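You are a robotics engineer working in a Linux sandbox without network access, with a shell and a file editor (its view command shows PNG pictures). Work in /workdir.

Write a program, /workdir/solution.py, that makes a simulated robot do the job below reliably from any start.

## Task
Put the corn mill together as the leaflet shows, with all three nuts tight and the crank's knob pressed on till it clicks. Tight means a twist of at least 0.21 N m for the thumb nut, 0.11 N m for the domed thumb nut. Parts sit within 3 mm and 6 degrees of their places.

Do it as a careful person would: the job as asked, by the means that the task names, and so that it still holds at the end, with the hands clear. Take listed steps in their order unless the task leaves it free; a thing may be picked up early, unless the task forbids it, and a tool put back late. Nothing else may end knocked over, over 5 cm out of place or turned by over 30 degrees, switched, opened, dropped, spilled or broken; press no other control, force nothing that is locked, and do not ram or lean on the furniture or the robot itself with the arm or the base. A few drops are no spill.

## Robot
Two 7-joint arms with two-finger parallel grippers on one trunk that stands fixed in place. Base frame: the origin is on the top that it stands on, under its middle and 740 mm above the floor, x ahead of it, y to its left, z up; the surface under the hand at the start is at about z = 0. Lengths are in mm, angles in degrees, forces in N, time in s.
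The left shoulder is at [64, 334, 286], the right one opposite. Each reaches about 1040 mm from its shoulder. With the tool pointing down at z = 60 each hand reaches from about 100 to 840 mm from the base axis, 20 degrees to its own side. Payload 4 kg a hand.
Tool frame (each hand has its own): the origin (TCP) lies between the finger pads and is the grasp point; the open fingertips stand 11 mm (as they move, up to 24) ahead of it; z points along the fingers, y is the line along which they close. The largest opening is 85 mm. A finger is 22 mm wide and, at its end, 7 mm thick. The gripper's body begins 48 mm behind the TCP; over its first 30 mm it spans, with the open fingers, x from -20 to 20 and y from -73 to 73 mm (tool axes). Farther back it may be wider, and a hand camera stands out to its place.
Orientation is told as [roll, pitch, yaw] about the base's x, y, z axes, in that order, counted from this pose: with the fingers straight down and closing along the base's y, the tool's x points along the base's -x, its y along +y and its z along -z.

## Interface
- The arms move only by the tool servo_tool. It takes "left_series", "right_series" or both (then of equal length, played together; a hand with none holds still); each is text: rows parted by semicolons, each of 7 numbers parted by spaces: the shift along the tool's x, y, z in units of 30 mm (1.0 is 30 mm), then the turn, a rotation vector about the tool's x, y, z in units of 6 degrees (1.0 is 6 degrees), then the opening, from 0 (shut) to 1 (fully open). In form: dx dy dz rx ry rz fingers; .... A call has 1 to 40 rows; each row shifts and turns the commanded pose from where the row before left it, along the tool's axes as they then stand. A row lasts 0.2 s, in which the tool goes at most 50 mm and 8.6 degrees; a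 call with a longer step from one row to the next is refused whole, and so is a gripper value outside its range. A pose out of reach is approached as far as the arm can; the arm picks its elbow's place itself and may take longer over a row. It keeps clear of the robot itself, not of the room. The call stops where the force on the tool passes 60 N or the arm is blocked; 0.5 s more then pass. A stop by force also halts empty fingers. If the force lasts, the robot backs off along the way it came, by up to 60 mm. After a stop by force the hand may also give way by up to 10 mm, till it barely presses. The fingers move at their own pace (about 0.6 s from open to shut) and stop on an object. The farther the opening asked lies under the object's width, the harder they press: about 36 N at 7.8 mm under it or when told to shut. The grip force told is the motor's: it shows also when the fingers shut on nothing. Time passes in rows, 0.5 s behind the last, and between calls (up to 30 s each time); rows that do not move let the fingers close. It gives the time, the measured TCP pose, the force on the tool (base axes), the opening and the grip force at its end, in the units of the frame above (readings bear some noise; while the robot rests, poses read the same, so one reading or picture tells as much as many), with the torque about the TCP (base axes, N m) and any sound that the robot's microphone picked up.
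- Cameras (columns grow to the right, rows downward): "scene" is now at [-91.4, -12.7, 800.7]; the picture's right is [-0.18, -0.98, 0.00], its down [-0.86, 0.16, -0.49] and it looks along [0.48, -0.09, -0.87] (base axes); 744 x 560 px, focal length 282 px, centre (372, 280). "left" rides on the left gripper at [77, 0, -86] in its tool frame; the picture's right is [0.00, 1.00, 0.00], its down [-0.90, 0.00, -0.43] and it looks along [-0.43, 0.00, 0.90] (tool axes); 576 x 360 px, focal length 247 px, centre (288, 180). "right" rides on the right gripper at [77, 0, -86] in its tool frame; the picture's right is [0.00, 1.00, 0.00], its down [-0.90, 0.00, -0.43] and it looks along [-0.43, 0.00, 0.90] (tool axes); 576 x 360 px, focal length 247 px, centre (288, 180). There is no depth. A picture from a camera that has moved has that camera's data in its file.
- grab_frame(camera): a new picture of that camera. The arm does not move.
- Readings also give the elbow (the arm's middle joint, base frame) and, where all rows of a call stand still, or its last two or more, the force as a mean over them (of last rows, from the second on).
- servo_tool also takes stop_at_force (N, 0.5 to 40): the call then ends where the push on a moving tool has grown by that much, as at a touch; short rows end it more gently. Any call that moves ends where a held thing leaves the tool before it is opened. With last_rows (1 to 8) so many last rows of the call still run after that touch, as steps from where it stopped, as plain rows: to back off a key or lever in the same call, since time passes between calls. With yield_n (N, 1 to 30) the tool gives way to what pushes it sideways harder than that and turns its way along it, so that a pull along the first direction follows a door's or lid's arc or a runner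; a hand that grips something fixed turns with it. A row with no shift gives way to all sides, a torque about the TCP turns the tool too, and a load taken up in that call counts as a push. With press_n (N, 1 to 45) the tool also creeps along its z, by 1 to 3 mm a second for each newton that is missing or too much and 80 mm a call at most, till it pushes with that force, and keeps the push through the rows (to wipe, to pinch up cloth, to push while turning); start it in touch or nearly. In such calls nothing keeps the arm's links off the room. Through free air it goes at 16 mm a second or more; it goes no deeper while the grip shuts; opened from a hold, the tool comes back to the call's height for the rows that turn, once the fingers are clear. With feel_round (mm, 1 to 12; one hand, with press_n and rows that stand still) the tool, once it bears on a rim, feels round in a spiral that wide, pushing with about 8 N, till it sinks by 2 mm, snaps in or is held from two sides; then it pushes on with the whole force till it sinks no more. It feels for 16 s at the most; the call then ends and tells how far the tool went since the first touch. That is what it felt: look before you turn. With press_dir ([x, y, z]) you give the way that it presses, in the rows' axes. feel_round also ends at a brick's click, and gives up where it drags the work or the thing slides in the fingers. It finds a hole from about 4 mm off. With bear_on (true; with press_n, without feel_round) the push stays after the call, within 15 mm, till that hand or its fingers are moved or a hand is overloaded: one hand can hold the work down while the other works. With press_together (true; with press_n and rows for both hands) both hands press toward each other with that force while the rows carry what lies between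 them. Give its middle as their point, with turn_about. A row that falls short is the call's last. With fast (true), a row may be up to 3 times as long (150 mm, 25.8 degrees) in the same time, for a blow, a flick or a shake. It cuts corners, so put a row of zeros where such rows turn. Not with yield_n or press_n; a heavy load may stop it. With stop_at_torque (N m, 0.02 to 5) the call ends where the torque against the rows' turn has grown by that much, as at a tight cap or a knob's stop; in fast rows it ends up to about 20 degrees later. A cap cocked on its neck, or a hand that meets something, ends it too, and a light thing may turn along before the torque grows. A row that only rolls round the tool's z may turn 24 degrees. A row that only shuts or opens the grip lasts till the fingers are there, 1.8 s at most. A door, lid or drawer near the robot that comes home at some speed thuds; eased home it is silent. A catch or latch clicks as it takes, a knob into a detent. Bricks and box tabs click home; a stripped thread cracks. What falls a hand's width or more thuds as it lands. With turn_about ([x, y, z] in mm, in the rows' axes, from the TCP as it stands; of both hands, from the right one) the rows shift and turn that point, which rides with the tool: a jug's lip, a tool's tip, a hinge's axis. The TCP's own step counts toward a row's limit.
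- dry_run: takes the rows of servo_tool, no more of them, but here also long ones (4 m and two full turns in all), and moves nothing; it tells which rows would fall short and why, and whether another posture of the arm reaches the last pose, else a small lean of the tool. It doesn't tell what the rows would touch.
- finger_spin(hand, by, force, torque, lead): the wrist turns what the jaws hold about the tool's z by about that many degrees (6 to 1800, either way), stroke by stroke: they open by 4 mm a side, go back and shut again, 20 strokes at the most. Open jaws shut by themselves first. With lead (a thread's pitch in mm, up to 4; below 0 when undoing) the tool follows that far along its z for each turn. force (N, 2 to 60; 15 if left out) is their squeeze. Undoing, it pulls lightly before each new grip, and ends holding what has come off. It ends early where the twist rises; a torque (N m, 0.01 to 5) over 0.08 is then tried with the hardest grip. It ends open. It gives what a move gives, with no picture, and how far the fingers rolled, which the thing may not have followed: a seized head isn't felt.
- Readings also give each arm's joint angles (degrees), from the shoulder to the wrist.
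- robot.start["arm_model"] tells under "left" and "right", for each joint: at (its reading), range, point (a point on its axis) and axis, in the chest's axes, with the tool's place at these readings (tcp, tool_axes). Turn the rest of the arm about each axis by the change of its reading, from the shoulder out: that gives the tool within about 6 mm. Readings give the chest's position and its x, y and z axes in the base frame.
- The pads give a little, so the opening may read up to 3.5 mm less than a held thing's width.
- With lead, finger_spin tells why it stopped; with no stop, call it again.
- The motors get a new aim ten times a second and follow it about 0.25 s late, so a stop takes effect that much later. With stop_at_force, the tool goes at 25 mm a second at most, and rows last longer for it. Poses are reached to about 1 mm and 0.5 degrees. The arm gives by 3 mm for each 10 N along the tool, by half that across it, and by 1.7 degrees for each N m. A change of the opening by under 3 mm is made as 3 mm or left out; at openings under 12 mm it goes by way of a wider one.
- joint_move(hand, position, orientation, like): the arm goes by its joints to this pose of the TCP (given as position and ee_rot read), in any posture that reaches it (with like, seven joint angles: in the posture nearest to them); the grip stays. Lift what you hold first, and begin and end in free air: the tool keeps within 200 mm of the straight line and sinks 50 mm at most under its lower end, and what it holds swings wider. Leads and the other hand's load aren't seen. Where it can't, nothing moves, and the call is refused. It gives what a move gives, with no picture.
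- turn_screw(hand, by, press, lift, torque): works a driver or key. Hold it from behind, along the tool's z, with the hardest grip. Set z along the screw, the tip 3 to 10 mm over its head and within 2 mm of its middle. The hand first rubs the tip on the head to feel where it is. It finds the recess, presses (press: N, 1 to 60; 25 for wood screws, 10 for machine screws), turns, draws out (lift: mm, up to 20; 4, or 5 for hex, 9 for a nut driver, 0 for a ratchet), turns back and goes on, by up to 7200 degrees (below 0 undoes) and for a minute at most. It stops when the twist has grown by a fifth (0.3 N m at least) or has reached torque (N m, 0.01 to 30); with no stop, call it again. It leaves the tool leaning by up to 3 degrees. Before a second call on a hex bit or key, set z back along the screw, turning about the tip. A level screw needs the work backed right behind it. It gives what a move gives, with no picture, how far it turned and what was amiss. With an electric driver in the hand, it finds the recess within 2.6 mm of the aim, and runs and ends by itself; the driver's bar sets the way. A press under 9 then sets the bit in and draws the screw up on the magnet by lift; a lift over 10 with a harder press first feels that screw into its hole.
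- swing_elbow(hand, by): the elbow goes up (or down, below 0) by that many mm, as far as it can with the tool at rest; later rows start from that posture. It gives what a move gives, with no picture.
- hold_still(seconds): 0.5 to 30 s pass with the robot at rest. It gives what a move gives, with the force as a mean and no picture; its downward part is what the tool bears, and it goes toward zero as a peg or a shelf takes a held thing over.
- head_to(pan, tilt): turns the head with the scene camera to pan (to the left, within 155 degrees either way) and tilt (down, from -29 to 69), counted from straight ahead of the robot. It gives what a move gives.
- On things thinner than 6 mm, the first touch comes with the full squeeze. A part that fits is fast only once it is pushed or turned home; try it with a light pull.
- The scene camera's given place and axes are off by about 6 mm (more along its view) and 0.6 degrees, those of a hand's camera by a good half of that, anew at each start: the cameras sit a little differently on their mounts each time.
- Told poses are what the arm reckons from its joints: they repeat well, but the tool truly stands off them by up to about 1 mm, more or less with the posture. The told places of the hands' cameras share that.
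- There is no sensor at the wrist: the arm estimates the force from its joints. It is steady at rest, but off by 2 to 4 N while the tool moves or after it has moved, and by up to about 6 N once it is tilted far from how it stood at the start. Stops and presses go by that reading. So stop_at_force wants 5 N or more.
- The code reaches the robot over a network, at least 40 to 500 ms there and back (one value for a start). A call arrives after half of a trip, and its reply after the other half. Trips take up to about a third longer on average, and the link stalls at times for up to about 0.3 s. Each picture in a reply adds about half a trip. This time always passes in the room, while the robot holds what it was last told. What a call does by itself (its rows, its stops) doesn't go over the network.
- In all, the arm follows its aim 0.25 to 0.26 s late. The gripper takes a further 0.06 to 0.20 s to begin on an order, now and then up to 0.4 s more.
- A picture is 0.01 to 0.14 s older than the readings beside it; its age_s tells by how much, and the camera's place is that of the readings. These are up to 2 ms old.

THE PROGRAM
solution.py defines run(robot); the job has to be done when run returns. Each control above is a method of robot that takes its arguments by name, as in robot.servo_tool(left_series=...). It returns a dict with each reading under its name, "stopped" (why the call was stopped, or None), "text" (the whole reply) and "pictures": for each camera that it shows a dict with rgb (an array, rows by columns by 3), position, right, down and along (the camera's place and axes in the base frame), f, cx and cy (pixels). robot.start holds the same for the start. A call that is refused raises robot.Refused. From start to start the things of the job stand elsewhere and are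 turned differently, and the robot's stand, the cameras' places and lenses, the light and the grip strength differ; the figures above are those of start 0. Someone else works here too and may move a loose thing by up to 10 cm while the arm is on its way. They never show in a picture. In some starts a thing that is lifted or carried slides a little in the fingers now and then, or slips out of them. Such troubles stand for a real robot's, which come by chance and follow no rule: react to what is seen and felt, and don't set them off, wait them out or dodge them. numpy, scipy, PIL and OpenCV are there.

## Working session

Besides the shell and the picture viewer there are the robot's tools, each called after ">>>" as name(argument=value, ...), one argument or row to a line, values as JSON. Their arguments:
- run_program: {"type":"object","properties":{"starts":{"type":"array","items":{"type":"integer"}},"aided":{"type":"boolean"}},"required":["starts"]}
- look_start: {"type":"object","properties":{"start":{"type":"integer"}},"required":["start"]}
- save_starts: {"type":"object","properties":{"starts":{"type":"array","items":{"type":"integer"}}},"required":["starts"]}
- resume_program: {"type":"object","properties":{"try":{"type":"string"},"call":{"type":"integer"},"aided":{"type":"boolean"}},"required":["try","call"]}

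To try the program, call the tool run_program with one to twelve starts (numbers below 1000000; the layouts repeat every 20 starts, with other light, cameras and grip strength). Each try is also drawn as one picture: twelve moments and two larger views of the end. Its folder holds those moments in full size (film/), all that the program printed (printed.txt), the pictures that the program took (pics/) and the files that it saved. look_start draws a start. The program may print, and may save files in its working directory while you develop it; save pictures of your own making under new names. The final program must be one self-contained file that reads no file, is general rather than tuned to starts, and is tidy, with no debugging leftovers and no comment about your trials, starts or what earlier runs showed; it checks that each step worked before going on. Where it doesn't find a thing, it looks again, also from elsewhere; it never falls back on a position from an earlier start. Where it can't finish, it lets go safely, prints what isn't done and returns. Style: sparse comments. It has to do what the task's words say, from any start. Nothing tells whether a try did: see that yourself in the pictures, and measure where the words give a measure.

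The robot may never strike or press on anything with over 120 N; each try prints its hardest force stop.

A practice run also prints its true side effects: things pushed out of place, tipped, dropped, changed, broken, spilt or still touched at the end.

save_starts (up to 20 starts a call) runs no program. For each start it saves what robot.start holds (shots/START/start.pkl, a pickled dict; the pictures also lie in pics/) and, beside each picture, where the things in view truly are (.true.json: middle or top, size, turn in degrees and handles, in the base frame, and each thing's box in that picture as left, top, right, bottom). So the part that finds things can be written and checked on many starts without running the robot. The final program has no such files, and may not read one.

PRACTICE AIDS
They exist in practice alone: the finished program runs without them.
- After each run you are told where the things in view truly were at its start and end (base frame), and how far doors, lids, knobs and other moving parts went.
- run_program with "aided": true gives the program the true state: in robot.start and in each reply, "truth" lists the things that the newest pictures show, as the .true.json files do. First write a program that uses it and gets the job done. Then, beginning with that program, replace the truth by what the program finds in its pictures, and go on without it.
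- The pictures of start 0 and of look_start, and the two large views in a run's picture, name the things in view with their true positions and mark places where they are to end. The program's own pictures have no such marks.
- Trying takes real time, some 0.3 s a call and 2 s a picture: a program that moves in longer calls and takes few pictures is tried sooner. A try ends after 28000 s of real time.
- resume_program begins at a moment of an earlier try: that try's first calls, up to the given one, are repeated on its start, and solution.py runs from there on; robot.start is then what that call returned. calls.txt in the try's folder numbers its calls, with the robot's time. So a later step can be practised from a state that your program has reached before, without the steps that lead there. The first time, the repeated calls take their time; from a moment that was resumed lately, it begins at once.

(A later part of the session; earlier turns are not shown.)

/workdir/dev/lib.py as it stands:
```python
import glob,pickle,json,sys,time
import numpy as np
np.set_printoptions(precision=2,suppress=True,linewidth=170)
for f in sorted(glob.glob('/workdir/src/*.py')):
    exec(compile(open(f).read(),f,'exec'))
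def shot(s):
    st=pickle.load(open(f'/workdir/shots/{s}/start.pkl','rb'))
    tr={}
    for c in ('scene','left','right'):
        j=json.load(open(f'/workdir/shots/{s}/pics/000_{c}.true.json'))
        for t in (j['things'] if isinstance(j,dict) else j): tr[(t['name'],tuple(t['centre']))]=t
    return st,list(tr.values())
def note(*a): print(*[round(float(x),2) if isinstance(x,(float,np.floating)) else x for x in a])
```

>>> run_program(
  starts=[50,51,52,53,54,55,56,57,58,59,60,61],
  aided=true,
)

```text
start 50: the program ran to its end; ended at 1772 s after 618 calls; force stops 0; side effects: none; picture: runs/019_start50/film.png
truly, at the start (base frame, mm): corn mill case middle [269.0, -94.0, 88.0], turned 171.0 degrees; meal drawer middle [188.0, 93.0, 22.0], turned -125.0 degrees; ring burr middle [276.0, 417.0, 13.0], turned 105.0 degrees; spindle middle [282.0, 327.0, 84.0], turned -71.0 degrees; cone burr middle [403.0, 249.0, 16.0], turned 59.0 degrees; hopper middle [424.0, 90.0, 29.0], turned -109.0 degrees; bridge middle [405.0, -352.0, 6.0], turned -171.0 degrees; brass bush middle [599.0, -359.0, 12.0], turned -154.0 degrees; setting ring middle [185.0, -310.0, 8.0], turned -131.0 degrees; crank middle [333.0, -227.0, 16.0], turned -179.0 degrees; sleeve middle [550.0, 226.0, 38.0], turned -107.0 degrees; sleeve middle [371.0, 301.0, 38.0], turned -86.0 degrees; thumb nut middle [399.0, -436.0, 8.0], turned 168.0 degrees; thumb nut middle [358.0, -539.0, 8.0], turned -18.0 degrees; domed thumb nut middle [542.0, -439.0, 10.0], turned -72.0 degrees; leaflet middle [631.0, -74.0, 133.0], turned -88.0 degrees
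truly, at the end (base frame, mm): corn mill case middle [270.0, -94.0, 88.0], turned 171.0 degrees; meal drawer middle [272.0, -73.0, 34.0], turned 171.0 degrees; ring burr middle [270.0, -94.0, 87.0], turned -100.0 degrees; hopper middle [269.0, -94.0, 121.0], turned 47.0 degrees; bridge middle [270.0, -94.0, 156.0], turned 171.0 degrees; setting ring middle [269.0, -94.0, 183.0], turned -177.0 degrees; crank middle [229.0, -87.0, 204.0], turned 170.0 degrees; sleeve middle [357.0, -108.0, 112.0], turned -76.0 degrees; sleeve middle [183.0, -80.0, 112.0], turned -109.0 degrees; thumb nut middle [356.0, -108.0, 170.0], turned -171.0 degrees; thumb nut middle [183.0, -80.0, 170.0], turned -66.0 degrees; domed thumb nut middle [269.0, -94.0, 213.0], turned -49.0 degrees; crank knob middle [188.0, -79.0, 220.0], turned -51.0 degrees; spindle holder middle [281.0, 327.0, 14.0], turned -71.0 degrees
ring burr: the ring burr is not where it was
end

start 51: the program ran to its end; ended at 1792 s after 687 calls; force stops 0; side effects: none; picture: runs/019_start51/film.png
truly, at the start (base frame, mm): corn mill case middle [433.0, -4.0, 88.0], turned -90.0 degrees; meal drawer middle [160.0, 142.0, 22.0], turned 45.0 degrees; ring burr middle [538.0, 323.0, 13.0], turned -139.0 degrees; spindle middle [198.0, 315.0, 84.0], turned -126.0 degrees; cone burr middle [366.0, 154.0, 16.0], turned -167.0 degrees; hopper middle [184.0, -128.0, 29.0], turned 41.0 degrees; bridge middle [446.0, -481.0, 6.0], turned 101.0 degrees; brass bush middle [394.0, -230.0, 12.0], turned 38.0 degrees; setting ring middle [179.0, -329.0, 8.0], turned -75.0 degrees; crank middle [239.0, -573.0, 16.0], turned 178.0 degrees; sleeve middle [508.0, 197.0, 38.0], turned -125.0 degrees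; sleeve middle [322.0, 225.0, 38.0], turned -66.0 degrees; thumb nut middle [313.0, -155.0, 8.0], turned 97.0 degrees; thumb nut middle [191.0, -383.0, 8.0], turned 97.0 degrees; domed thumb nut middle [453.0, -269.0, 10.0], turned 65.0 degrees; crank knob middle [293.0, -319.0, 15.0], turned -100.0 degrees
truly, at the end (base frame, mm): corn mill case middle [433.0, -4.0, 88.0], turned -90.0 degrees; meal drawer middle [412.0, -4.0, 34.0], turned -90.0 degrees; ring burr middle [433.0, -4.0, 87.0], turned 73.0 degrees; cone burr middle [433.0, -4.0, 100.0], turned -178.0 degrees; hopper middle [433.0, -4.0, 121.0], turned 102.0 degrees; bridge middle [433.0, -4.0, 156.0], turned -90.0 degrees; setting ring middle [433.0, -5.0, 183.0], turned 105.0 degrees; crank middle [432.0, -45.0, 204.0], turned -92.0 degrees; sleeve middle [433.0, 84.0, 112.0], turned 100.0 degrees; sleeve middle [433.0, -92.0, 112.0], turned 24.0 degrees; thumb nut middle [433.0, -92.0, 170.0], turned 148.0 degrees; thumb nut middle [433.0, 84.0, 170.0], turned 72.0 degrees; domed thumb nut middle [434.0, -5.0, 213.0], turned -55.0 degrees; crank knob middle [431.0, -87.0, 220.0], turned 104.0 degrees; spindle holder middle [198.0, 315.0, 14.0], turned -126.0 degrees
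cone burr: the cone burr is not where it was
domed nut: the domed nut slipped out of the fingers
end

start 52: the program ran to its end; ended at 2109 s after 736 calls; force stops 0; side effects: none; picture: runs/019_start52/film.png
truly, at the start (base frame, mm): corn mill case middle [348.0, -176.0, 88.0], turned -81.0 degrees; meal drawer middle [137.0, 30.0, 22.0], turned 158.0 degrees; ring burr middle [299.0, 109.0, 13.0], turned 68.0 degrees; spindle middle [214.0, 297.0, 84.0], turned -106.0 degrees; cone burr middle [161.0, -167.0, 16.0], turned 54.0 degrees; hopper middle [407.0, 87.0, 29.0], turned -90.0 degrees; bridge middle [491.0, -481.0, 6.0], turned -98.0 degrees; brass bush middle [408.0, -519.0, 12.0], turned -147.0 degrees; setting ring middle [270.0, -337.0, 8.0], turned -36.0 degrees; crank middle [277.0, -493.0, 16.0], turned 84.0 degrees; sleeve middle [490.0, 178.0, 38.0], turned -64.0 degrees; sleeve middle [299.0, 242.0, 38.0], turned -76.0 degrees; thumb nut middle [527.0, -627.0, 8.0], turned -69.0 degrees; thumb nut middle [162.0, -234.0, 8.0], turned -110.0 degrees; domed thumb nut middle [210.0, -287.0, 10.0], turned -82.0 degrees; crank knob middle [348.0, -348.0, 15.0], turned 27.0 degrees
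truly, at the end (base frame, mm): corn mill case middle [348.0, -176.0, 88.0], turned -81.0 degrees; meal drawer middle [327.0, -179.0, 34.0], turned -81.0 degrees; ring burr middle [348.0, -176.0, 87.0], turned 137.0 degrees; cone burr middle [349.0, -176.0, 100.0], turned 89.0 degrees; hopper middle [347.0, -176.0, 121.0], turned 54.0 degrees; bridge middle [348.0, -176.0, 156.0], turned 99.0 degrees; setting ring middle [349.0, -177.0, 182.0], turned -40.0 degrees; crank middle [354.0, -218.0, 203.0], turned -83.0 degrees; sleeve middle [334.0, -89.0, 112.0], turned -130.0 degrees; sleeve middle [361.0, -263.0, 112.0], turned -6.0 degrees; thumb nut middle [335.0, -89.0, 170.0], turned 13.0 degrees; thumb nut middle [361.0, -263.0, 170.0], turned 140.0 degrees; domed thumb nut middle [329.0, -173.0, 113.0], turned 91.0 degrees; crank knob middle [348.0, -348.0, 15.0], turned 27.0 degrees; spindle holder middle [214.0, 296.0, 14.0], turned -106.0 degrees
domed nut: the domed nut has come off
domed nut: the domed nut is not to be found
domed nut: the domed nut is not to be found
domed nut: the domed nut is not to be found
domed nut: the domed nut is not to be found
domed nut: the domed nut is not to be found
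domed nut: the domed nut is not to be found
domed nut: the domed nut is not to be found
domed nut: the domed nut is not to be found
domed nut: the domed nut is not to be found
domed nut: the domed nut is not to be found
domed nut: the domed nut is not to be found
FAILED 13
end

start 53: the program ran to its end; ended at 2127 s after 762 calls; force stops 0; side effects: none; picture: runs/019_start53/film.png
truly, at the start (base frame, mm): corn mill case middle [419.0, -108.0, 88.0], turned -107.0 degrees; meal drawer middle [210.0, 2.0, 22.0], turned 4.0 degrees; ring burr middle [397.0, 368.0, 13.0], turned -90.0 degrees; spindle middle [238.0, 271.0, 84.0], turned -89.0 degrees; cone burr middle [371.0, 120.0, 16.0], turned 46.0 degrees; hopper middle [596.0, 187.0, 29.0], turned 127.0 degrees; bridge middle [454.0, -447.0, 6.0], turned -91.0 degrees; brass bush middle [582.0, -424.0, 12.0], turned 134.0 degrees; setting ring middle [229.0, -500.0, 8.0], turned -37.0 degrees; crank middle [323.0, -360.0, 16.0], turned -70.0 degrees; sleeve middle [386.0, 182.0, 38.0], turned -113.0 degrees; sleeve middle [344.0, 223.0, 38.0], turned -53.0 degrees; thumb nut middle [271.0, -269.0, 8.0], turned -2.0 degrees; thumb nut middle [522.0, -595.0, 8.0], turned 22.0 degrees; domed thumb nut middle [401.0, -369.0, 10.0], turned -121.0 degrees; crank knob middle [231.0, -372.0, 15.0], turned -18.0 degrees
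truly, at the end (base frame, mm): corn mill case middle [419.0, -108.0, 88.0], turned -107.0 degrees; meal drawer middle [399.0, -102.0, 34.0], turned -107.0 degrees; ring burr middle [420.0, -109.0, 87.0], turned -115.0 degrees; cone burr middle [419.0, -109.0, 100.0], turned -155.0 degrees; hopper middle [420.0, -109.0, 121.0], turned -142.0 degrees; bridge middle [419.0, -108.0, 156.0], turned 73.0 degrees; setting ring middle [419.0, -109.0, 183.0], turned 127.0 degrees; crank middle [406.0, -147.0, 204.0], turned -108.0 degrees; sleeve middle [393.0, -193.0, 112.0], turned 164.0 degrees; sleeve middle [445.0, -24.0, 112.0], turned -87.0 degrees; thumb nut middle [394.0, -192.0, 170.0], turned 96.0 degrees; thumb nut middle [445.0, -24.0, 170.0], turned -171.0 degrees; domed thumb nut middle [418.0, -109.0, 213.0], turned -48.0 degrees; crank knob middle [393.0, -187.0, 220.0], turned -33.0 degrees; spindle holder middle [238.0, 271.0, 14.0], turned -89.0 degrees
drawer: the drawer does not enter
drawer: the drawer does not enter
ring burr: the ring burr slipped out of the fingers
thumb nut: the thumb nut is not where it was
thumb nut: the thumb nut slipped out of the fingers
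end

start 54: the program ran to its end; ended at 1859 s after 687 calls; force stops 0; side effects: none; picture: runs/019_start54/film.png
truly, at the start (base frame, mm): corn mill case middle [408.0, -77.0, 88.0], turned -70.0 degrees; meal drawer middle [219.0, -23.0, 22.0], turned 21.0 degrees; ring burr middle [536.0, 232.0, 13.0], turned -130.0 degrees; spindle middle [306.0, 339.0, 84.0], turned -108.0 degrees; cone burr middle [197.0, 163.0, 16.0], turned 150.0 degrees; hopper middle [386.0, 128.0, 29.0], turned -80.0 degrees; bridge middle [161.0, -341.0, 6.0], turned 96.0 degrees; brass bush middle [227.0, -354.0, 12.0], turned -70.0 degrees; setting ring middle [492.0, -343.0, 8.0], turned 112.0 degrees; crank middle [342.0, -283.0, 16.0], turned 91.0 degrees; sleeve middle [475.0, 334.0, 38.0], turned -81.0 degrees; sleeve middle [366.0, 277.0, 38.0], turned -113.0 degrees; thumb nut middle [412.0, -328.0, 8.0], turned 12.0 degrees; thumb nut middle [252.0, -487.0, 8.0], turned -14.0 degrees; domed thumb nut middle [573.0, -292.0, 10.0], turned -8.0 degrees; crank knob middle [260.0, -165.0, 15.0], turned -69.0 degrees
truly, at the end (base frame, mm): corn mill case middle [408.0, -78.0, 88.0], turned -70.0 degrees; meal drawer middle [388.0, -85.0, 34.0], turned -70.0 degrees; ring burr middle [408.0, -77.0, 87.0], turned -110.0 degrees; cone burr middle [408.0, -78.0, 100.0], turned 43.0 degrees; hopper middle [407.0, -77.0, 121.0], turned -105.0 degrees; bridge middle [408.0, -78.0, 156.0], turned -70.0 degrees; brass bush middle [408.0, -78.0, 162.0], turned -108.0 degrees; setting ring middle [409.0, -79.0, 183.0], turned 92.0 degrees; crank middle [422.0, -117.0, 204.0], turned -71.0 degrees; sleeve middle [437.0, -160.0, 112.0], turned 118.0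 degrees; sleeve middle [379.0, 5.0, 112.0], turned 176.0 degrees; thumb nut middle [378.0, 5.0, 170.0], turned -88.0 degrees; thumb nut middle [438.0, -160.0, 170.0], turned -124.0 degrees; domed thumb nut middle [409.0, -79.0, 213.0], turned 40.0 degrees; crank knob middle [436.0, -156.0, 220.0], turned -40.0 degrees; spindle holder middle [306.0, 339.0, 14.0], turned -108.0 degrees
crank: the crank slipped out of the fingers
end

start 55: the program ran to its end; ended at 1690 s after 597 calls; force stops 0; side effects: none; picture: runs/019_start55/film.png
truly, at the start (base frame, mm): corn mill case middle [237.0, 41.0, 88.0], turned -175.0 degrees; meal drawer middle [570.0, 386.0, 22.0], turned 64.0 degrees; ring burr middle [263.0, 252.0, 13.0], turned 7.0 degrees; spindle middle [198.0, 346.0, 84.0], turned -125.0 degrees; cone burr middle [407.0, 3.0, 16.0], turned -5.0 degrees; hopper middle [374.0, 250.0, 29.0], turned -178.0 degrees; bridge middle [504.0, -377.0, 6.0], turned 80.0 degrees; brass bush middle [413.0, -401.0, 12.0], turned -45.0 degrees; setting ring middle [308.0, -489.0, 8.0], turned -145.0 degrees; crank middle [464.0, -88.0, 16.0], turned 104.0 degrees; sleeve middle [574.0, 248.0, 38.0], turned -59.0 degrees; sleeve middle [466.0, 240.0, 38.0], turned -128.0 degrees; thumb nut middle [401.0, -514.0, 8.0], turned -72.0 degrees; thumb nut middle [193.0, -199.0, 8.0], turned -8.0 degrees; domed thumb nut middle [326.0, -185.0, 10.0], turned 79.0 degrees; crank knob middle [166.0, -269.0, 15.0], turned -153.0 degrees
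truly, at the end (base frame, mm): corn mill case middle [237.0, 41.0, 88.0], turned -175.0 degrees; meal drawer middle [236.0, 62.0, 34.0], turned -175.0 degrees; ring burr middle [237.0, 41.0, 87.0], turned -48.0 degrees; cone burr middle [238.0, 41.0, 100.0], turned -169.0 degrees; hopper middle [237.0, 41.0, 121.0], turned 50.0 degrees; bridge middle [237.0, 42.0, 156.0], turned 5.0 degrees; brass bush middle [238.0, 42.0, 162.0], turned -54.0 degrees; setting ring middle [238.0, 42.0, 183.0], turned 24.0 degrees; crank middle [279.0, 44.0, 204.0], turned 2.0 degrees; sleeve middle [325.0, 49.0, 112.0], turned -99.0 degrees; sleeve middle [149.0, 33.0, 112.0], turned 162.0 degrees; thumb nut middle [325.0, 49.0, 170.0], turned -13.0 degrees; thumb nut middle [150.0, 33.0, 170.0], turned -151.0 degrees; domed thumb nut middle [239.0, 42.0, 213.0], turned 20.0 degrees; crank knob middle [320.0, 45.0, 220.0], turned 18.0 degrees; spindle holder middle [198.0, 346.0, 14.0], turned -125.0 degrees
end

start 56: the program ran to its end; ended at 1669 s after 635 calls; force stops 0; side effects: none; picture: runs/019_start56/film.png
truly, at the start (base frame, mm): corn mill case middle [389.0, 47.0, 88.0], turned -93.0 degrees; meal drawer middle [214.0, 224.0, 22.0], turned -115.0 degrees; ring burr middle [242.0, 405.0, 13.0], turned -54.0 degrees; spindle middle [336.0, 390.0, 84.0], turned -118.0 degrees; cone burr middle [416.0, 391.0, 16.0], turned -147.0 degrees; hopper middle [452.0, 279.0, 29.0], turned -175.0 degrees; bridge middle [350.0, -420.0, 6.0], turned -167.0 degrees; brass bush middle [84.0, -241.0, 12.0], turned 164.0 degrees; setting ring middle [306.0, -240.0, 8.0], turned 127.0 degrees; crank middle [267.0, 43.0, 16.0], turned 68.0 degrees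; sleeve middle [345.0, 305.0, 38.0], turned -55.0 degrees; sleeve middle [480.0, 370.0, 38.0], turned -115.0 degrees; thumb nut middle [344.0, -152.0, 8.0], turned 166.0 degrees; thumb nut middle [479.0, -334.0, 8.0], turned -61.0 degrees; domed thumb nut middle [219.0, -243.0, 10.0], turned 54.0 degrees; crank knob middle [419.0, -113.0, 15.0], turned 64.0 degrees
truly, at the end (base frame, mm): corn mill case middle [389.0, 47.0, 88.0], turned -93.0 degrees; meal drawer middle [368.0, 49.0, 34.0], turned -93.0 degrees; ring burr middle [389.0, 47.0, 87.0], turned -57.0 degrees; cone burr middle [389.0, 47.0, 100.0], turned 148.0 degrees; hopper middle [389.0, 47.0, 121.0], turned 3.0 degrees; bridge middle [389.0, 47.0, 156.0], turned -93.0 degrees; setting ring middle [390.0, 46.0, 183.0], turned 158.0 degrees; crank middle [387.0, 6.0, 204.0], turned -94.0 degrees; sleeve middle [393.0, 136.0, 112.0], turned -43.0 degrees; sleeve middle [386.0, -41.0, 112.0], turned 107.0 degrees; thumb nut middle [385.0, -41.0, 170.0], turned -90.0 degrees; thumb nut middle [393.0, 135.0, 170.0], turned -32.0 degrees; domed thumb nut middle [390.0, 46.0, 213.0], turned 39.0 degrees; crank knob middle [384.0, -35.0, 220.0], turned 77.0 degrees; spindle holder middle [336.0, 390.0, 14.0], turned -118.0 degrees
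hopper: the hopper is not where it was
end

start 57: the program ran to its end; ended at 1864 s after 729 calls; force stops 0; side effects: none; picture: runs/019_start57/film.png
truly, at the start (base frame, mm): corn mill case middle [421.0, -173.0, 88.0], turned -77.0 degrees; meal drawer middle [261.0, 31.0, 22.0], turned -4.0 degrees; ring burr middle [308.0, 350.0, 13.0], turned 72.0 degrees; spindle middle [217.0, 286.0, 84.0], turned -119.0 degrees; cone burr middle [248.0, -96.0, 16.0], turned 113.0 degrees; hopper middle [419.0, 70.0, 29.0], turned 28.0 degrees; bridge middle [529.0, -428.0, 6.0], turned -26.0 degrees; setting ring middle [384.0, -665.0, 8.0], turned 129.0 degrees; crank middle [152.0, -113.0, 16.0], turned 177.0 degrees; sleeve middle [491.0, 190.0, 38.0], turned -60.0 degrees; sleeve middle [307.0, 187.0, 38.0], turned -77.0 degrees; thumb nut middle [210.0, -503.0, 8.0], turned 13.0 degrees; thumb nut middle [330.0, -510.0, 8.0], turned -101.0 degrees; domed thumb nut middle [345.0, -339.0, 10.0], turned 168.0 degrees; crank knob middle [253.0, -584.0, 15.0], turned 124.0 degrees; leaflet middle [629.0, -135.0, 133.0], turned -90.0 degrees
truly, at the end (base frame, mm): corn mill case middle [421.0, -173.0, 88.0], turned -77.0 degrees; meal drawer middle [400.0, -177.0, 34.0], turned -77.0 degrees; ring burr middle [421.0, -173.0, 87.0], turned 76.0 degrees; spindle middle [421.0, -174.0, 137.0], turned 100.0 degrees; cone burr middle [421.0, -174.0, 100.0], turned -177.0 degrees; hopper middle [421.0, -173.0, 121.0], turned 175.0 degrees; bridge middle [421.0, -174.0, 156.0], turned 102.0 degrees; brass bush middle [421.0, -174.0, 162.0], turned 50.0 degrees; setting ring middle [421.0, -174.0, 183.0], turned -174.0 degrees; crank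 middle [428.0, -214.0, 204.0], turned -80.0 degrees; sleeve middle [402.0, -88.0, 112.0], turned -93.0 degrees; sleeve middle [440.0, -260.0, 112.0], turned -124.0 degrees; thumb nut middle [402.0, -88.0, 170.0], turned 25.0 degrees; thumb nut middle [440.0, -259.0, 170.0], turned 33.0 degrees; domed thumb nut middle [421.0, -175.0, 213.0], turned -157.0 degrees; crank knob middle [435.0, -255.0, 220.0], turned 14.0 degrees
drawer: the drawer does not enter
drawer: the drawer slipped out of the fingers
ring burr: the ring burr slipped out of the fingers
knob: the knob slipped out of the fingers
end

start 58: the program ran to its end; ended at 1761 s after 659 calls; force stops 0; side effects: none; picture: runs/019_start58/film.png
truly, at the start (base frame, mm): corn mill case middle [403.0, -49.0, 88.0], turned -95.0 degrees; meal drawer middle [191.0, -72.0, 22.0], turned 95.0 degrees; ring burr middle [236.0, 108.0, 13.0], turned -61.0 degrees; spindle middle [270.0, 334.0, 84.0], turned -74.0 degrees; cone burr middle [338.0, 142.0, 16.0], turned -145.0 degrees; hopper middle [452.0, 173.0, 29.0], turned -93.0 degrees; bridge middle [567.0, -407.0, 6.0], turned 70.0 degrees; brass bush middle [158.0, -312.0, 12.0], turned 33.0 degrees; setting ring middle [293.0, -327.0, 8.0], turned -59.0 degrees; crank middle [511.0, -201.0, 16.0], turned -178.0 degrees; sleeve middle [351.0, 309.0, 38.0], turned -59.0 degrees; sleeve middle [506.0, 381.0, 38.0], turned -113.0 degrees; thumb nut middle [209.0, -419.0, 8.0], turned -149.0 degrees; thumb nut middle [460.0, -383.0, 8.0], turned 65.0 degrees; domed thumb nut middle [327.0, -243.0, 10.0], turned 4.0 degrees; crank knob middle [239.0, -525.0, 15.0], turned -13.0 degrees
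truly, at the end (base frame, mm): corn mill case middle [403.0, -49.0, 88.0], turned -95.0 degrees; meal drawer middle [382.0, -48.0, 34.0], turned -95.0 degrees; ring burr middle [404.0, -49.0, 87.0], turned -109.0 degrees; cone burr middle [403.0, -49.0, 100.0], turned -18.0 degrees; hopper middle [404.0, -50.0, 121.0], turned 23.0 degrees; bridge middle [403.0, -49.0, 156.0], turned 85.0 degrees; setting ring middle [404.0, -50.0, 183.0], turned 62.0 degrees; crank middle [399.0, -91.0, 204.0], turned -97.0 degrees; sleeve middle [411.0, 38.0, 112.0], turned -33.0 degrees; sleeve middle [397.0, -137.0, 112.0], turned -178.0 degrees; thumb nut middle [410.0, 38.0, 170.0], turned 61.0 degrees; thumb nut middle [396.0, -137.0, 170.0], turned 124.0 degrees; domed thumb nut middle [404.0, -51.0, 213.0], turned -105.0 degrees; crank knob middle [394.0, -132.0, 220.0], turned 129.0 degrees; spindle holder middle [270.0, 334.0, 14.0], turned -74.0 degrees
crank: the crank is not where it was
end

start 59: the program ran to its end; ended at 1705 s after 585 calls; force stops 0; side effects: none; picture: runs/019_start59/film.png
truly, at the start (base frame, mm): corn mill case middle [385.0, 106.0, 88.0], turned -93.0 degrees; meal drawer middle [266.0, 362.0, 22.0], turned 87.0 degrees; ring burr middle [69.0, 460.0, 13.0], turned -98.0 degrees; spindle middle [273.0, 524.0, 84.0], turned -101.0 degrees; cone burr middle [462.0, 465.0, 16.0], turned 179.0 degrees; hopper middle [199.0, 176.0, 29.0], turned 121.0 degrees; bridge middle [491.0, -330.0, 6.0], turned -97.0 degrees; brass bush middle [428.0, -94.0, 12.0], turned -73.0 degrees; setting ring middle [428.0, -150.0, 8.0], turned -40.0 degrees; crank middle [203.0, -79.0, 16.0], turned -169.0 degrees; sleeve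 middle [376.0, 379.0, 38.0], turned -54.0 degrees; sleeve middle [489.0, 523.0, 38.0], turned -114.0 degrees; thumb nut middle [366.0, -286.0, 8.0], turned 99.0 degrees; thumb nut middle [246.0, -165.0, 8.0], turned 21.0 degrees; domed thumb nut middle [257.0, 16.0, 10.0], turned -37.0 degrees; crank knob middle [322.0, -173.0, 15.0], turned -88.0 degrees
truly, at the end (base frame, mm): corn mill case middle [385.0, 106.0, 88.0], turned -93.0 degrees; meal drawer middle [363.0, 107.0, 34.0], turned -93.0 degrees; ring burr middle [384.0, 106.0, 87.0], turned 47.0 degrees; cone burr middle [385.0, 106.0, 100.0], turned 99.0 degrees; hopper middle [385.0, 106.0, 121.0], turned -151.0 degrees; bridge middle [385.0, 107.0, 156.0], turned -93.0 degrees; setting ring middle [385.0, 106.0, 183.0], turned -117.0 degrees; crank middle [382.0, 65.0, 204.0], turned -94.0 degrees; sleeve middle [389.0, 194.0, 112.0], turned -73.0 degrees; sleeve middle [381.0, 19.0, 112.0], turned -177.0 degrees; thumb nut middle [389.0, 194.0, 170.0], turned 172.0 degrees; thumb nut middle [381.0, 18.0, 170.0], turned 30.0 degrees; domed thumb nut middle [385.0, 106.0, 213.0], turned -100.0 degrees; crank knob middle [379.0, 24.0, 220.0], turned -167.0 degrees
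end

start 60: the program ran to its end; ended at 1800 s after 706 calls; force stops 0; side effects: none; picture: runs/019_start60/film.png
truly, at the start (base frame, mm): corn mill case middle [357.0, -110.0, 88.0], turned 163.0 degrees; meal drawer middle [201.0, 141.0, 22.0], turned 153.0 degrees; ring burr middle [569.0, 269.0, 13.0], turned -39.0 degrees; spindle middle [287.0, 338.0, 84.0], turned -64.0 degrees; cone burr middle [351.0, 259.0, 16.0], turned -48.0 degrees; hopper middle [422.0, 103.0, 29.0], turned -154.0 degrees; bridge middle [425.0, -459.0, 6.0], turned -6.0 degrees; brass bush middle [207.0, -322.0, 12.0], turned 102.0 degrees; crank middle [320.0, -362.0, 16.0], turned 149.0 degrees; sleeve middle [449.0, 219.0, 38.0], turned -91.0 degrees; sleeve middle [407.0, 334.0, 38.0], turned -100.0 degrees; thumb nut middle [154.0, -329.0, 8.0], turned 38.0 degrees; thumb nut middle [258.0, -463.0, 8.0], turned -56.0 degrees; crank knob middle [253.0, -253.0, 15.0], turned -2.0 degrees; leaflet middle [620.0, -20.0, 133.0], turned -87.0 degrees
truly, at the end (base frame, mm): corn mill case middle [357.0, -111.0, 88.0], turned 163.0 degrees; meal drawer middle [364.0, -90.0, 34.0], turned 163.0 degrees; ring burr middle [357.0, -111.0, 87.0], turned 139.0 degrees; spindle middle [357.0, -110.0, 137.0], turned -19.0 degrees; cone burr middle [357.0, -111.0, 100.0], turned -23.0 degrees; hopper middle [358.0, -110.0, 121.0], turned -7.0 degrees; bridge middle [357.0, -110.0, 156.0], turned -17.0 degrees; brass bush middle [356.0, -110.0, 162.0], turned 54.0 degrees; setting ring middle [356.0, -110.0, 183.0], turned -116.0 degrees; crank middle [318.0, -97.0, 204.0], turned 161.0 degrees; sleeve middle [272.0, -85.0, 112.0], turned -78.0 degrees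; thumb nut middle [441.0, -136.0, 170.0], turned -49.0 degrees; thumb nut middle [273.0, -85.0, 170.0], turned 65.0 degrees; domed thumb nut middle [356.0, -110.0, 213.0], turned 55.0 degrees; crank knob middle [279.0, -83.0, 220.0], turned 23.0 degrees; spindle holder middle [287.0, 338.0, 14.0], turned -64.0 degrees
domed nut: the domed nut is not where it was
end

start 61: the program ran to its end; ended at 2157 s after 777 calls; force stops 0; side effects: none; picture: runs/019_start61/film.png
truly, at the start (base frame, mm): corn mill case middle [333.0, -94.0, 88.0], turned 20.0 degrees; meal drawer middle [241.0, 116.0, 22.0], turned -92.0 degrees; ring burr middle [285.0, 437.0, 13.0], turned 148.0 degrees; spindle middle [256.0, 287.0, 84.0], turned -106.0 degrees; cone burr middle [568.0, 242.0, 16.0], turned 53.0 degrees; hopper middle [401.0, 97.0, 29.0], turned -75.0 degrees; bridge middle [504.0, -390.0, 6.0], turned -3.0 degrees; brass bush middle [304.0, -358.0, 12.0], turned -53.0 degrees; setting ring middle [378.0, -481.0, 8.0], turned 179.0 degrees; crank middle [469.0, -568.0, 16.0], turned -2.0 degrees; sleeve middle [501.0, 187.0, 38.0], turned -78.0 degrees; sleeve middle [314.0, 216.0, 38.0], turned -60.0 degrees; thumb nut middle [144.0, -121.0, 8.0], turned 124.0 degrees; thumb nut middle [170.0, 17.0, 8.0], turned 130.0 degrees; crank knob middle [168.0, -274.0, 15.0], turned 134.0 degrees; leaflet middle [579.0, -85.0, 133.0], turned -90.0 degrees
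truly, at the end (base frame, mm): corn mill case middle [333.0, -94.0, 88.0], turned 20.0 degrees; meal drawer middle [341.0, -114.0, 34.0], turned 20.0 degrees; ring burr middle [333.0, -94.0, 87.0], turned 22.0 degrees; spindle middle [334.0, -93.0, 137.0], turned 108.0 degrees; cone burr middle [333.0, -94.0, 100.0], turned -5.0 degrees; hopper middle [333.0, -94.0, 121.0], turned -84.0 degrees; bridge middle [334.0, -93.0, 156.0], turned 20.0 degrees; brass bush middle [334.0, -93.0, 162.0], turned -1.0 degrees; setting ring middle [335.0, -93.0, 183.0], turned 18.0 degrees; crank middle [373.0, -80.0, 204.0], turned 18.0 degrees; sleeve middle [416.0, -64.0, 112.0], turned -118.0 degrees; sleeve middle [250.0, -124.0, 112.0], turned -144.0 degrees; thumb nut middle [251.0, -124.0, 170.0], turned -144.0 degrees; thumb nut middle [416.0, -63.0, 170.0], turned -125.0 degrees; domed thumb nut middle [335.0, -93.0, 213.0], turned -80.0 degrees; crank knob middle [413.0, -68.0, 220.0], turned 142.0 degrees
ring burr: the ring burr slipped out of the fingers
bridge: the bridge slipped out of the fingers
thumb nut: the thumb nut slipped out of the fingers
crank: the crank slipped out of the fingers
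domed nut: the domed nut slipped out of the fingers
end
```

```bash
cd /workdir && grep -c leant runs/019_*/notes.txt; grep -n "=== step 13" -A70 runs/019_start52/notes.txt | cut -c1-260 | head -110
```

```text
runs/019_start50/notes.txt:0
runs/019_start51/notes.txt:0
runs/019_start52/notes.txt:0
runs/019_start53/notes.txt:0
runs/019_start54/notes.txt:0
runs/019_start55/notes.txt:0
runs/019_start56/notes.txt:0
runs/019_start57/notes.txt:0
runs/019_start58/notes.txt:0
runs/019_start59/notes.txt:0
runs/019_start60/notes.txt:0
runs/019_start61/notes.txt:0
302:[473 1306s] === step 13
303-[477 1316s] confirm case 0.85 0.36 [-0.63 -0.64  0.  ] -0.11
304-[477 1316s] crank 0.39 0.9 0.57
305-[477 1316s] fork right 20.62 72
306-[477 1316s] reach for domed nut left 0 20.5
307-[481 1328s] confirm domed nut 0.54 1.0 [-1.91 -0.18  0.  ] 0.0
308-[481 1328s] rivals []
309-[483 1331s] confirm domed nut 0.42 1.0 [-0.93  0.34  0.  ] -0.0
310-[483 1331s] glance domed nut 0.53 1.0
311-[486 1336s] gripped 24.8 24.7 39.2 [ 0.6 -0.3  0.8]
312-[494 1356s] forked 21.6
313-[497 1365s] in hand domed nut 0.22 5.21 0.45
314-[497 1365s] confirm case 0.82 0.33 [-1.77 -0.57  0.  ] 0.03
315-[499 1368s] in hand domed nut 0.42 0.49 0.44
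316-[499 1368s] confirm case 0.82 0.3 [ 0.32 -0.09  0.  ] 0.03
317-[501 1372s] sink None [-0.27 -0.34 -1.81] [-0.3  0.9  0.5]
318-[502 1374s] press [ 0.03 -0.74 -1.91] [-0.7  1.4  7.1]
319-[503 1380s]    >> finger_spin fingers rolled: 40.0 | strokes: 1
320-[503 1380s] spin 5.89 [0.   0.5  3.79] 37.6 [ 0.7  0.6 -0.5] [-0.09  0.05  0.08] [ 53.  42. -17.  60.  12.  79.  98.]
321-[506 1409s]    >> finger_spin fingers rolled: 163.0 | strokes: 3
322-[506 1409s] spin 5.44 [3.2  0.7  3.69] 12.8 [-0.2  0.1 -0.4] [ 0.01 -0.1  -0.04] [ 49.  43. -25.  60.  18.  80.  75.]
323-[506 1409s] TROUBLE the domed nut has come off
324-[514 1431s] swept 58 2 1.0
325-[514 1431s] still lost ['domed nut']
326-[520 1445s] swept 273 2 12.75
327-[520 1445s] still lost ['domed nut']
328-[544 1524s] swept 971 8 42.75
329-[544 1524s] still lost ['domed nut']
330-[553 1548s] swept 135 4 6.5
331-[563 1569s] still lost ['domed nut']
332-[573 1600s] swept 208 4 17.5
333-[583 1627s] still lost ['domed nut']
334-[583 1627s] TROUBLE the domed nut is not to be found
335-[586 1640s] swept 58 1 6.0
336-[586 1640s] still lost ['domed nut']
337-[591 1655s] swept 345 2 8.75
338-[591 1655s] still lost ['domed nut']
339-[608 1700s] swept 1098 6 47.5
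340-[615 1731s] still lost ['domed nut']
341-[627 1769s] swept 98 4 4.75
342-[637 1793s] still lost ['domed nut']
343-[648 1835s] swept 319 4 20.5
344-[659 1869s] still lost ['domed nut']
345-[659 1869s] TROUBLE the domed nut is not to be found
346-[664 1888s] swept 58 2 1.0
347-[664 1888s] still lost ['domed nut']
348-[668 1896s] swept 275 2 8.25
349-[668 1896s] still lost ['domed nut']
350-[683 1949s] swept 1004 6 51.75
351-[683 1949s] still lost ['domed nut']
352-[694 1982s] swept 116 5 5.0
353-[705 2005s] still lost ['domed nut']
354-[719 2052s] swept 235 5 26.0
355-[729 2081s] still lost ['domed nut']
356-[729 2081s] TROUBLE the domed nut is not to be found
357-[730 2094s] TROUBLE the domed nut is not to be found
358-[731 2095s] TROUBLE the domed nut is not to be found
359-[732 2096s] TROUBLE the domed nut is not to be found
360-[732 2096s] TROUBLE the domed nut is not to be found
361-[732 2096s] TROUBLE the domed nut is not to be found
362-[732 2096s] TROUBLE the domed nut is not to be found
363-[732 2096s] TROUBLE the domed nut is not to be found
364-[732 2096s] TROUBLE the domed nut is not to be found
365-[732 2096s] FAILED 13
366-[733 2098s] === end
```

```bash
cd /workdir && cat dev/logs.py dev/slides.py dev/data.py; sed -n 480,510p runs/019_start52/calls.txt | cut -c1-200; ls runs/019_start52/pics | head -300 | tr '\n' ' '
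```

```text
exec(open('/workdir/dev/data.py').read())
exec(open('/workdir/dev/harness.py').read()); BASE=0
import os
def load_calls(dir,d):
    if 'log' in d: return d['log']
    log=[]
    with open(dir+'/calls.pkl','rb') as f:
        while True:
            try: log.append(pickle.load(f))
            except (EOFError,pickle.UnpicklingError): return log
class Run:
    def __init__(self,name):
        self.dir=sorted(glob.glob(f'/workdir/runs/{name}*'))[0]
        self.d=pickle.load(open(self.dir+'/log.pkl','rb')); self.log=load_calls(self.dir,self.d)
        self.base=self.d['state']['call'] if self.d.get('state') else 0
        r=Fake(); r.start=self.d['start']; self.job=Job(r); self.room=self.job.room
    def looks(self): return [i+1+self.base for i,e in enumerate(self.log) if e['tool']=='grab_frame']
    def state(self,call,after=False):
        i=call-1-self.base; e=self.log[i]
        now=next((x['reply'] for x in self.log[i::-1] if 'left_position' in x['reply']),self.d['now'])
        st=(self.log[min(i+1,len(self.log)-1)] if after else e).get('state') or [s for s in self.d['states'] if s['call']<=call or s is self.d['states'][0]][-1]
        restore(self.job,st,now); self.truth=e['reply'].get('truth') or []
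        return e
    def at(self,call,after=False):
        """restores the state before the given grab_frame call (or after its fits); gives its view"""
        e=self.state(call,after)
        name=e['args']['camera']; arm={a.name:a for a in self.job.arms}.get(name)
        p=e['reply']['pictures'][name]
        if p['rgb'].ndim<3: p=dict(p,rgb=cv2.imdecode(p['rgb'],1))
        return self.room.view(p,arm)
    def thing(self,name,k=0): return [t for t in self.room.inventory if t.name==name][k]
"""True pose of held things in the tool frame, call by call; prints changes."""
exec(open('/workdir/dev/logs.py').read())
INV={v:k for k,v in NAMES.items()}
def tname(m): return next((k for k,v in NAMES.items() if globals()[v] is m),None)
def true_of(R,th):
    c=[t for t in R.truth if t['name']==tname(th.model)]
    return min(c,key=lambda t:np.linalg.norm(np.array(t['centre'])-th.centre),default=None)
def box_centre(th): return apply(th.T,(th.model.hull.min(0)+th.model.hull.max(0))/2)
if __name__=='__main__':
  for name in sys.argv[1:]:
    R=Run(name); last={}
    for c in range(R.base+1,R.base+len(R.log)):
        e=R.state(c,True)
        for a in R.job.arms:
            if not a.load: last.pop(a.name,None); continue
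            t=true_of(R,a.load)
            if t is None: continue
            p=apply(inverse(a.T),t['centre']); err=p-apply(inverse(a.T),box_centre(a.load)); dt=t['tilt']-min(angle_between(a.load.T[:3,2],Z),angle_between(a.load.T[:3,2],-Z))
            l=last.get(a.name)
            if l is not None and l[0] is a.load.model and (np.linalg.norm(p-l[1])>2.2 or np.linalg.norm(err-l[2])>2.2 or abs(dt-l[3])>4) and np.linalg.norm(a.force)<5:
                print(name,c,e['tool'][:6],a.load.name,'grip',a.grip.tilt,'moved',(p-l[1]).round(1),'err',err.round(1),'tilt err %.0f'%dt)
            last[a.name]=(a.load.model,p,err,dt)
exec(open('/workdir/dev/lib.py').read())
NAMES={'corn mill case':'CASE','meal drawer':'DRAWER','ring burr':'RING_BURR','spindle':'SPINDLE','cone burr':'CONE_BURR','hopper':'HOPPER','sleeve':'SLEEVE','bridge':'BRIDGE','brass bush':'BUSH','thumb nut':'THUMB_NUT','setting ring':'SETTING_RING','crank':'CRANK','domed thumb nut':'DOMED_NUT','crank knob':'KNOB','leaflet':'LEAFLET'}
def true_pose(t):
    n=t['name']; c=np.array(t['centre'],float)
    T=shift(c[0],c[1],0)@turn(Z,t['yaw'])
    if n=='spindle': T=raised(T,8)
    if n=='crank': T=T@shift(-40)
    if n=='crank knob': T=shift(*c)@turn(Z,t['yaw'])@turn(Y,-t['tilt'])@shift(z=-22.5)
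    return T
class Fake: pass
NOM=shift(77,0,-86)@turn(Y,-25.5)@turn(Z,90)
def load_run(name):
    d=pickle.load(open(f'/workdir/runs/{name}/log.pkl','rb'))
    r=Fake(); r.start=d['start']; room=Room(d['table']); arms=[Arm(r,n,room) for n in ('left','right')]
    views=[]; truth={}
    for e in [dict(truth=d['start'].get('truth'))]+d['log']:
        for t in e['truth'] or []:
            if t['name'] in NAMES: truth.setdefault((t['name'],round(t['centre'][0]),round(t['centre'][1])),t)
    for e in d['log']:
        for i,a in enumerate(arms):
            a.q=e['q'][i]; a.gap=e['gap'][i] if isinstance(e.get('gap'),list) else 85.3
        arm={'left':arms[0],'right':arms[1]}.get(e['hand'])
        if arm: arm.T=e['T']; arm.camera=NOM
        v=room.view(e['pic'],arm); v.told=v.T; v.tag=e.get('tag',''); v.tool=e['T']; v.hand=e['hand']; views.append(v)
    things=[]
    for t in truth.values():
        if any(o.t['name']==t['name'] and np.linalg.norm(np.array(o.t['centre'])-t['centre'])<10 for o in things): continue
        th=Thing(globals()[NAMES[t['name']]],true_pose(t)); th.t=t; things.append(th)
        if t['name']=='spindle':
            h=Thing(HOLDER,raised(th.T,-8)); h.t=dict(t,name='holder'); things.append(h)
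    return room,views,things
def overlay(view,outlines,box=None,size=480,gamma=.75):
    px=np.vstack([o.pixels() for o in outlines]) if outlines else np.array([[0,0],view.size])
    lo,hi=(px.min(0)-8,px.max(0)+8) if box is None else map(np.array,box)
    c=(lo+hi)/2; k=size/(hi-lo).max(); sg=-1 if view.T[2,1]>0 else 1
    M=np.array([[sg*k,0,size/2-sg*k*c[0]],[0,sg*k,size/2-sg*k*c[1]]])
    im=cv2.warpAffine((255*(view.rgb/255)**gamma).astype('u1'),M,(size,size),flags=cv2.INTER_CUBIC)
    for o in outlines:
        for p in o.pixels()@M[:,:2].T+M[:,2]: cv2.circle(im,tuple(np.rint(p*16).astype(int)),16,(0,255,255),-1,cv2.LINE_AA,4)
    return im
def label(im,t): cv2.putText(im,t,(3,14),0,.45,(255,255,0)); return im
sys.path.insert(0,'/workdir/dev'); from grid import tile
def seek_o(o,R=8,step=1.):
    g=np.array([(x,y,0) for x in np.arange(-R,R+.1,step) for y in np.arange(-R,R+.1,step)])
    s=o.rough_scores(o.thing.T,g); o.thing.T=shift(*g[s.argmax()])@o.thing.T
def load_cal(run):
    room,views,things=load_run(run)
    for a in room.arms:
        vs=[v for v in views if v.arm is a]
        if vs: calibrate(a,vs[:2])
        for v in vs: v.T=v.tool@a.camera
    return room,views,things
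480 1328.2 s joint_move
481 1328.5 s grab_frame
482 1330.7 s servo_tool
483 1331.0 s grab_frame
484 1332.3 s servo_tool
485 1334.5 s servo_tool
486 1335.9 s servo_tool
487 1337.4 s servo_tool
488 1338.9 s servo_tool
489 1341.4 s joint_move
490 1345.0 s joint_move
491 1350.1 s joint_move
492 1351.3 s servo_tool
493 1355.2 s servo_tool
494 1356.4 s servo_tool
495 1357.8 s servo_tool
496 1365.2 s joint_move
497 1365.6 s grab_frame
498 1367.7 s servo_tool
499 1368.0 s grab_frame
500 1369.4 s servo_tool
501 1371.8 s servo_tool
502 1373.8 s servo_tool
503 1379.6 s finger_spin
504 1381.2 s servo_tool
505 1387.2 s servo_tool
506 1409.4 s finger_spin
507 1411.7 s servo_tool
508 1415.6 s joint_move
509 1420.6 s servo_tool
510 1424.0 s joint_move
000_left.json 000_left.png 000_right.json 000_right.png 000_scene.json 000_scene.png 004_scene.json 004_scene.png 005_left.json 005_left.png 007_left.json 007_left.png 008_right.json 008_right.png 011_right.json 011_right.png 012_scene.json 012_scene.png 015_left.json 015_left.png 017_right.json 017_right.png 020_right.json 020_right.png 022_left.json 022_left.png 026_right.json 026_right.png 030_left.json 030_left.png 033_right.json 033_right.png 037_right.json 037_right.png 041_right.json 041_right.png 045_right.json 045_right.png 048_right.json 048_right.png 057_right.json 057_right.png 070_right.json 070_right.png 072_right.json 072_right.png 081_right.json 081_right.png 093_right.json 093_right.png 095_right.json 095_right.png 106_right.json 106_right.png 108_right.json 108_right.png 112_right.json 112_right.png 122_right.json 122_right.png 136_left.json 136_left.png 142_right.json 142_right.png 144_right.json 144_right.png 154_right.json 154_right.png 156_right.json 156_right.png 167_left.json 167_left.png 170_left.json 170_left.png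 179_left.json 179_left.png 181_left.json 181_left.png 194_right.json 194_right.png 197_right.json 197_right.png 206_right.json 206_right.png 208_right.json 208_right.png 220_right.json 220_right.png 222_right.json 222_right.png 232_right.json 232_right.png 234_right.json 234_right.png 246_right.json 246_right.png 248_right.json 248_right.png 255_right.json 255_right.png 258_right.json 258_right.png 269_left.json 269_left.png 271_left.json 271_left.png 279_left.json 279_left.png 281_left.json 281_left.png 292_right.json 292_right.png 294_right.json 294_right.png 304_right.json 304_right.png 306_right.json 306_right.png 317_right.json 317_right.png 319_right.json 319_right.png 326_right.json 326_right.png 328_right.json 328_right.png 340_left.json 340_left.png 342_left.json 342_left.png 351_left.json 351_left.png 354_left.json 354_left.png 414_right.json 414_right.png 416_right.json 416_right.png 425_right.json 425_right.png 427_right.json 427_right.png 486_right.json 486_right.png 489_right.json 489_right.png 497_right.json 497_right.png 499_right.json 499_right.png 509_right.json 509_right.png 511_right.json 511_right.png 519_right.json 519_right.png 521_right.json 521_right.png 533_left.json 533_left.png 537_left.json 537_left.png 539_left.json 539_left.png 553_left.json 553_left.png 555_left.json 555_left.png 569_right.json 569_right.png 571_right.json 571_right.png 575_left.json 575_left.png 578_right.json 578_right.png 581_right.json 581_right.png 584_right.json 584_right.png 588_left.json 588_left.png 591_right.json 591_right.png 593_left.json 593_left.png 596_left.json 596_left.png 599_left.json 599_left.png 603_right.json 603_right.png 606_left.json 606_left.png 608_right.json 608_right.png 610_right.json 610_right.png 612_right.json 612_right.png 614_left.json 614_left.png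 617_left.json 617_left.png 619_left.json 619_left.png 622_left.json 622_left.png 624_right.json 624_right.png 626_left.json 626_left.png 629_left.json 629_left.png 632_right.json 632_right.png 636_left.json 636_left.png 638_left.json 638_left.png 640_left.json 640_left.png 643_left.json 643_left.png 646_left.json 646_left.png 648_left.json 648_left.png 651_left.json 651_left.png 653_left.json 653_left.png 655_right.json 655_right.png 657_left.json 657_left.png 660_right.json 660_right.png 664_right.json 664_right.png 669_right.json 669_right.png 674_right.json 674_right.png 676_right.json 676_right.png 678_left.json 678_left.png 680_left.json 680_left.png 683_right.json 683_right.png 688_left.json 688_left.png 690_right.json 690_right.png 692_right.json 692_right.png 696_right.json 696_right.png 699_right.json 699_right.png 702_right.json 702_right.png 705_right.json 705_right.png 707_left.json 707_left.png 710_right.json 710_right.png 714_left.json 714_left.png 716_left.json 716_left.png 718_right.json 718_right.png 721_right.json 721_right.png 725_right.json 725_right.png 727_right.json 727_right.png 729_right.json 729_right.png 731_right.json 731_right.png 734_right.json 734_right.png 737_left.json 737_left.png 739_left.json 739_left.png 741_right.json 741_right.png 743_left.json 743_left.png 746_left.json 746_left.png 748_right.json 748_right.png 
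```

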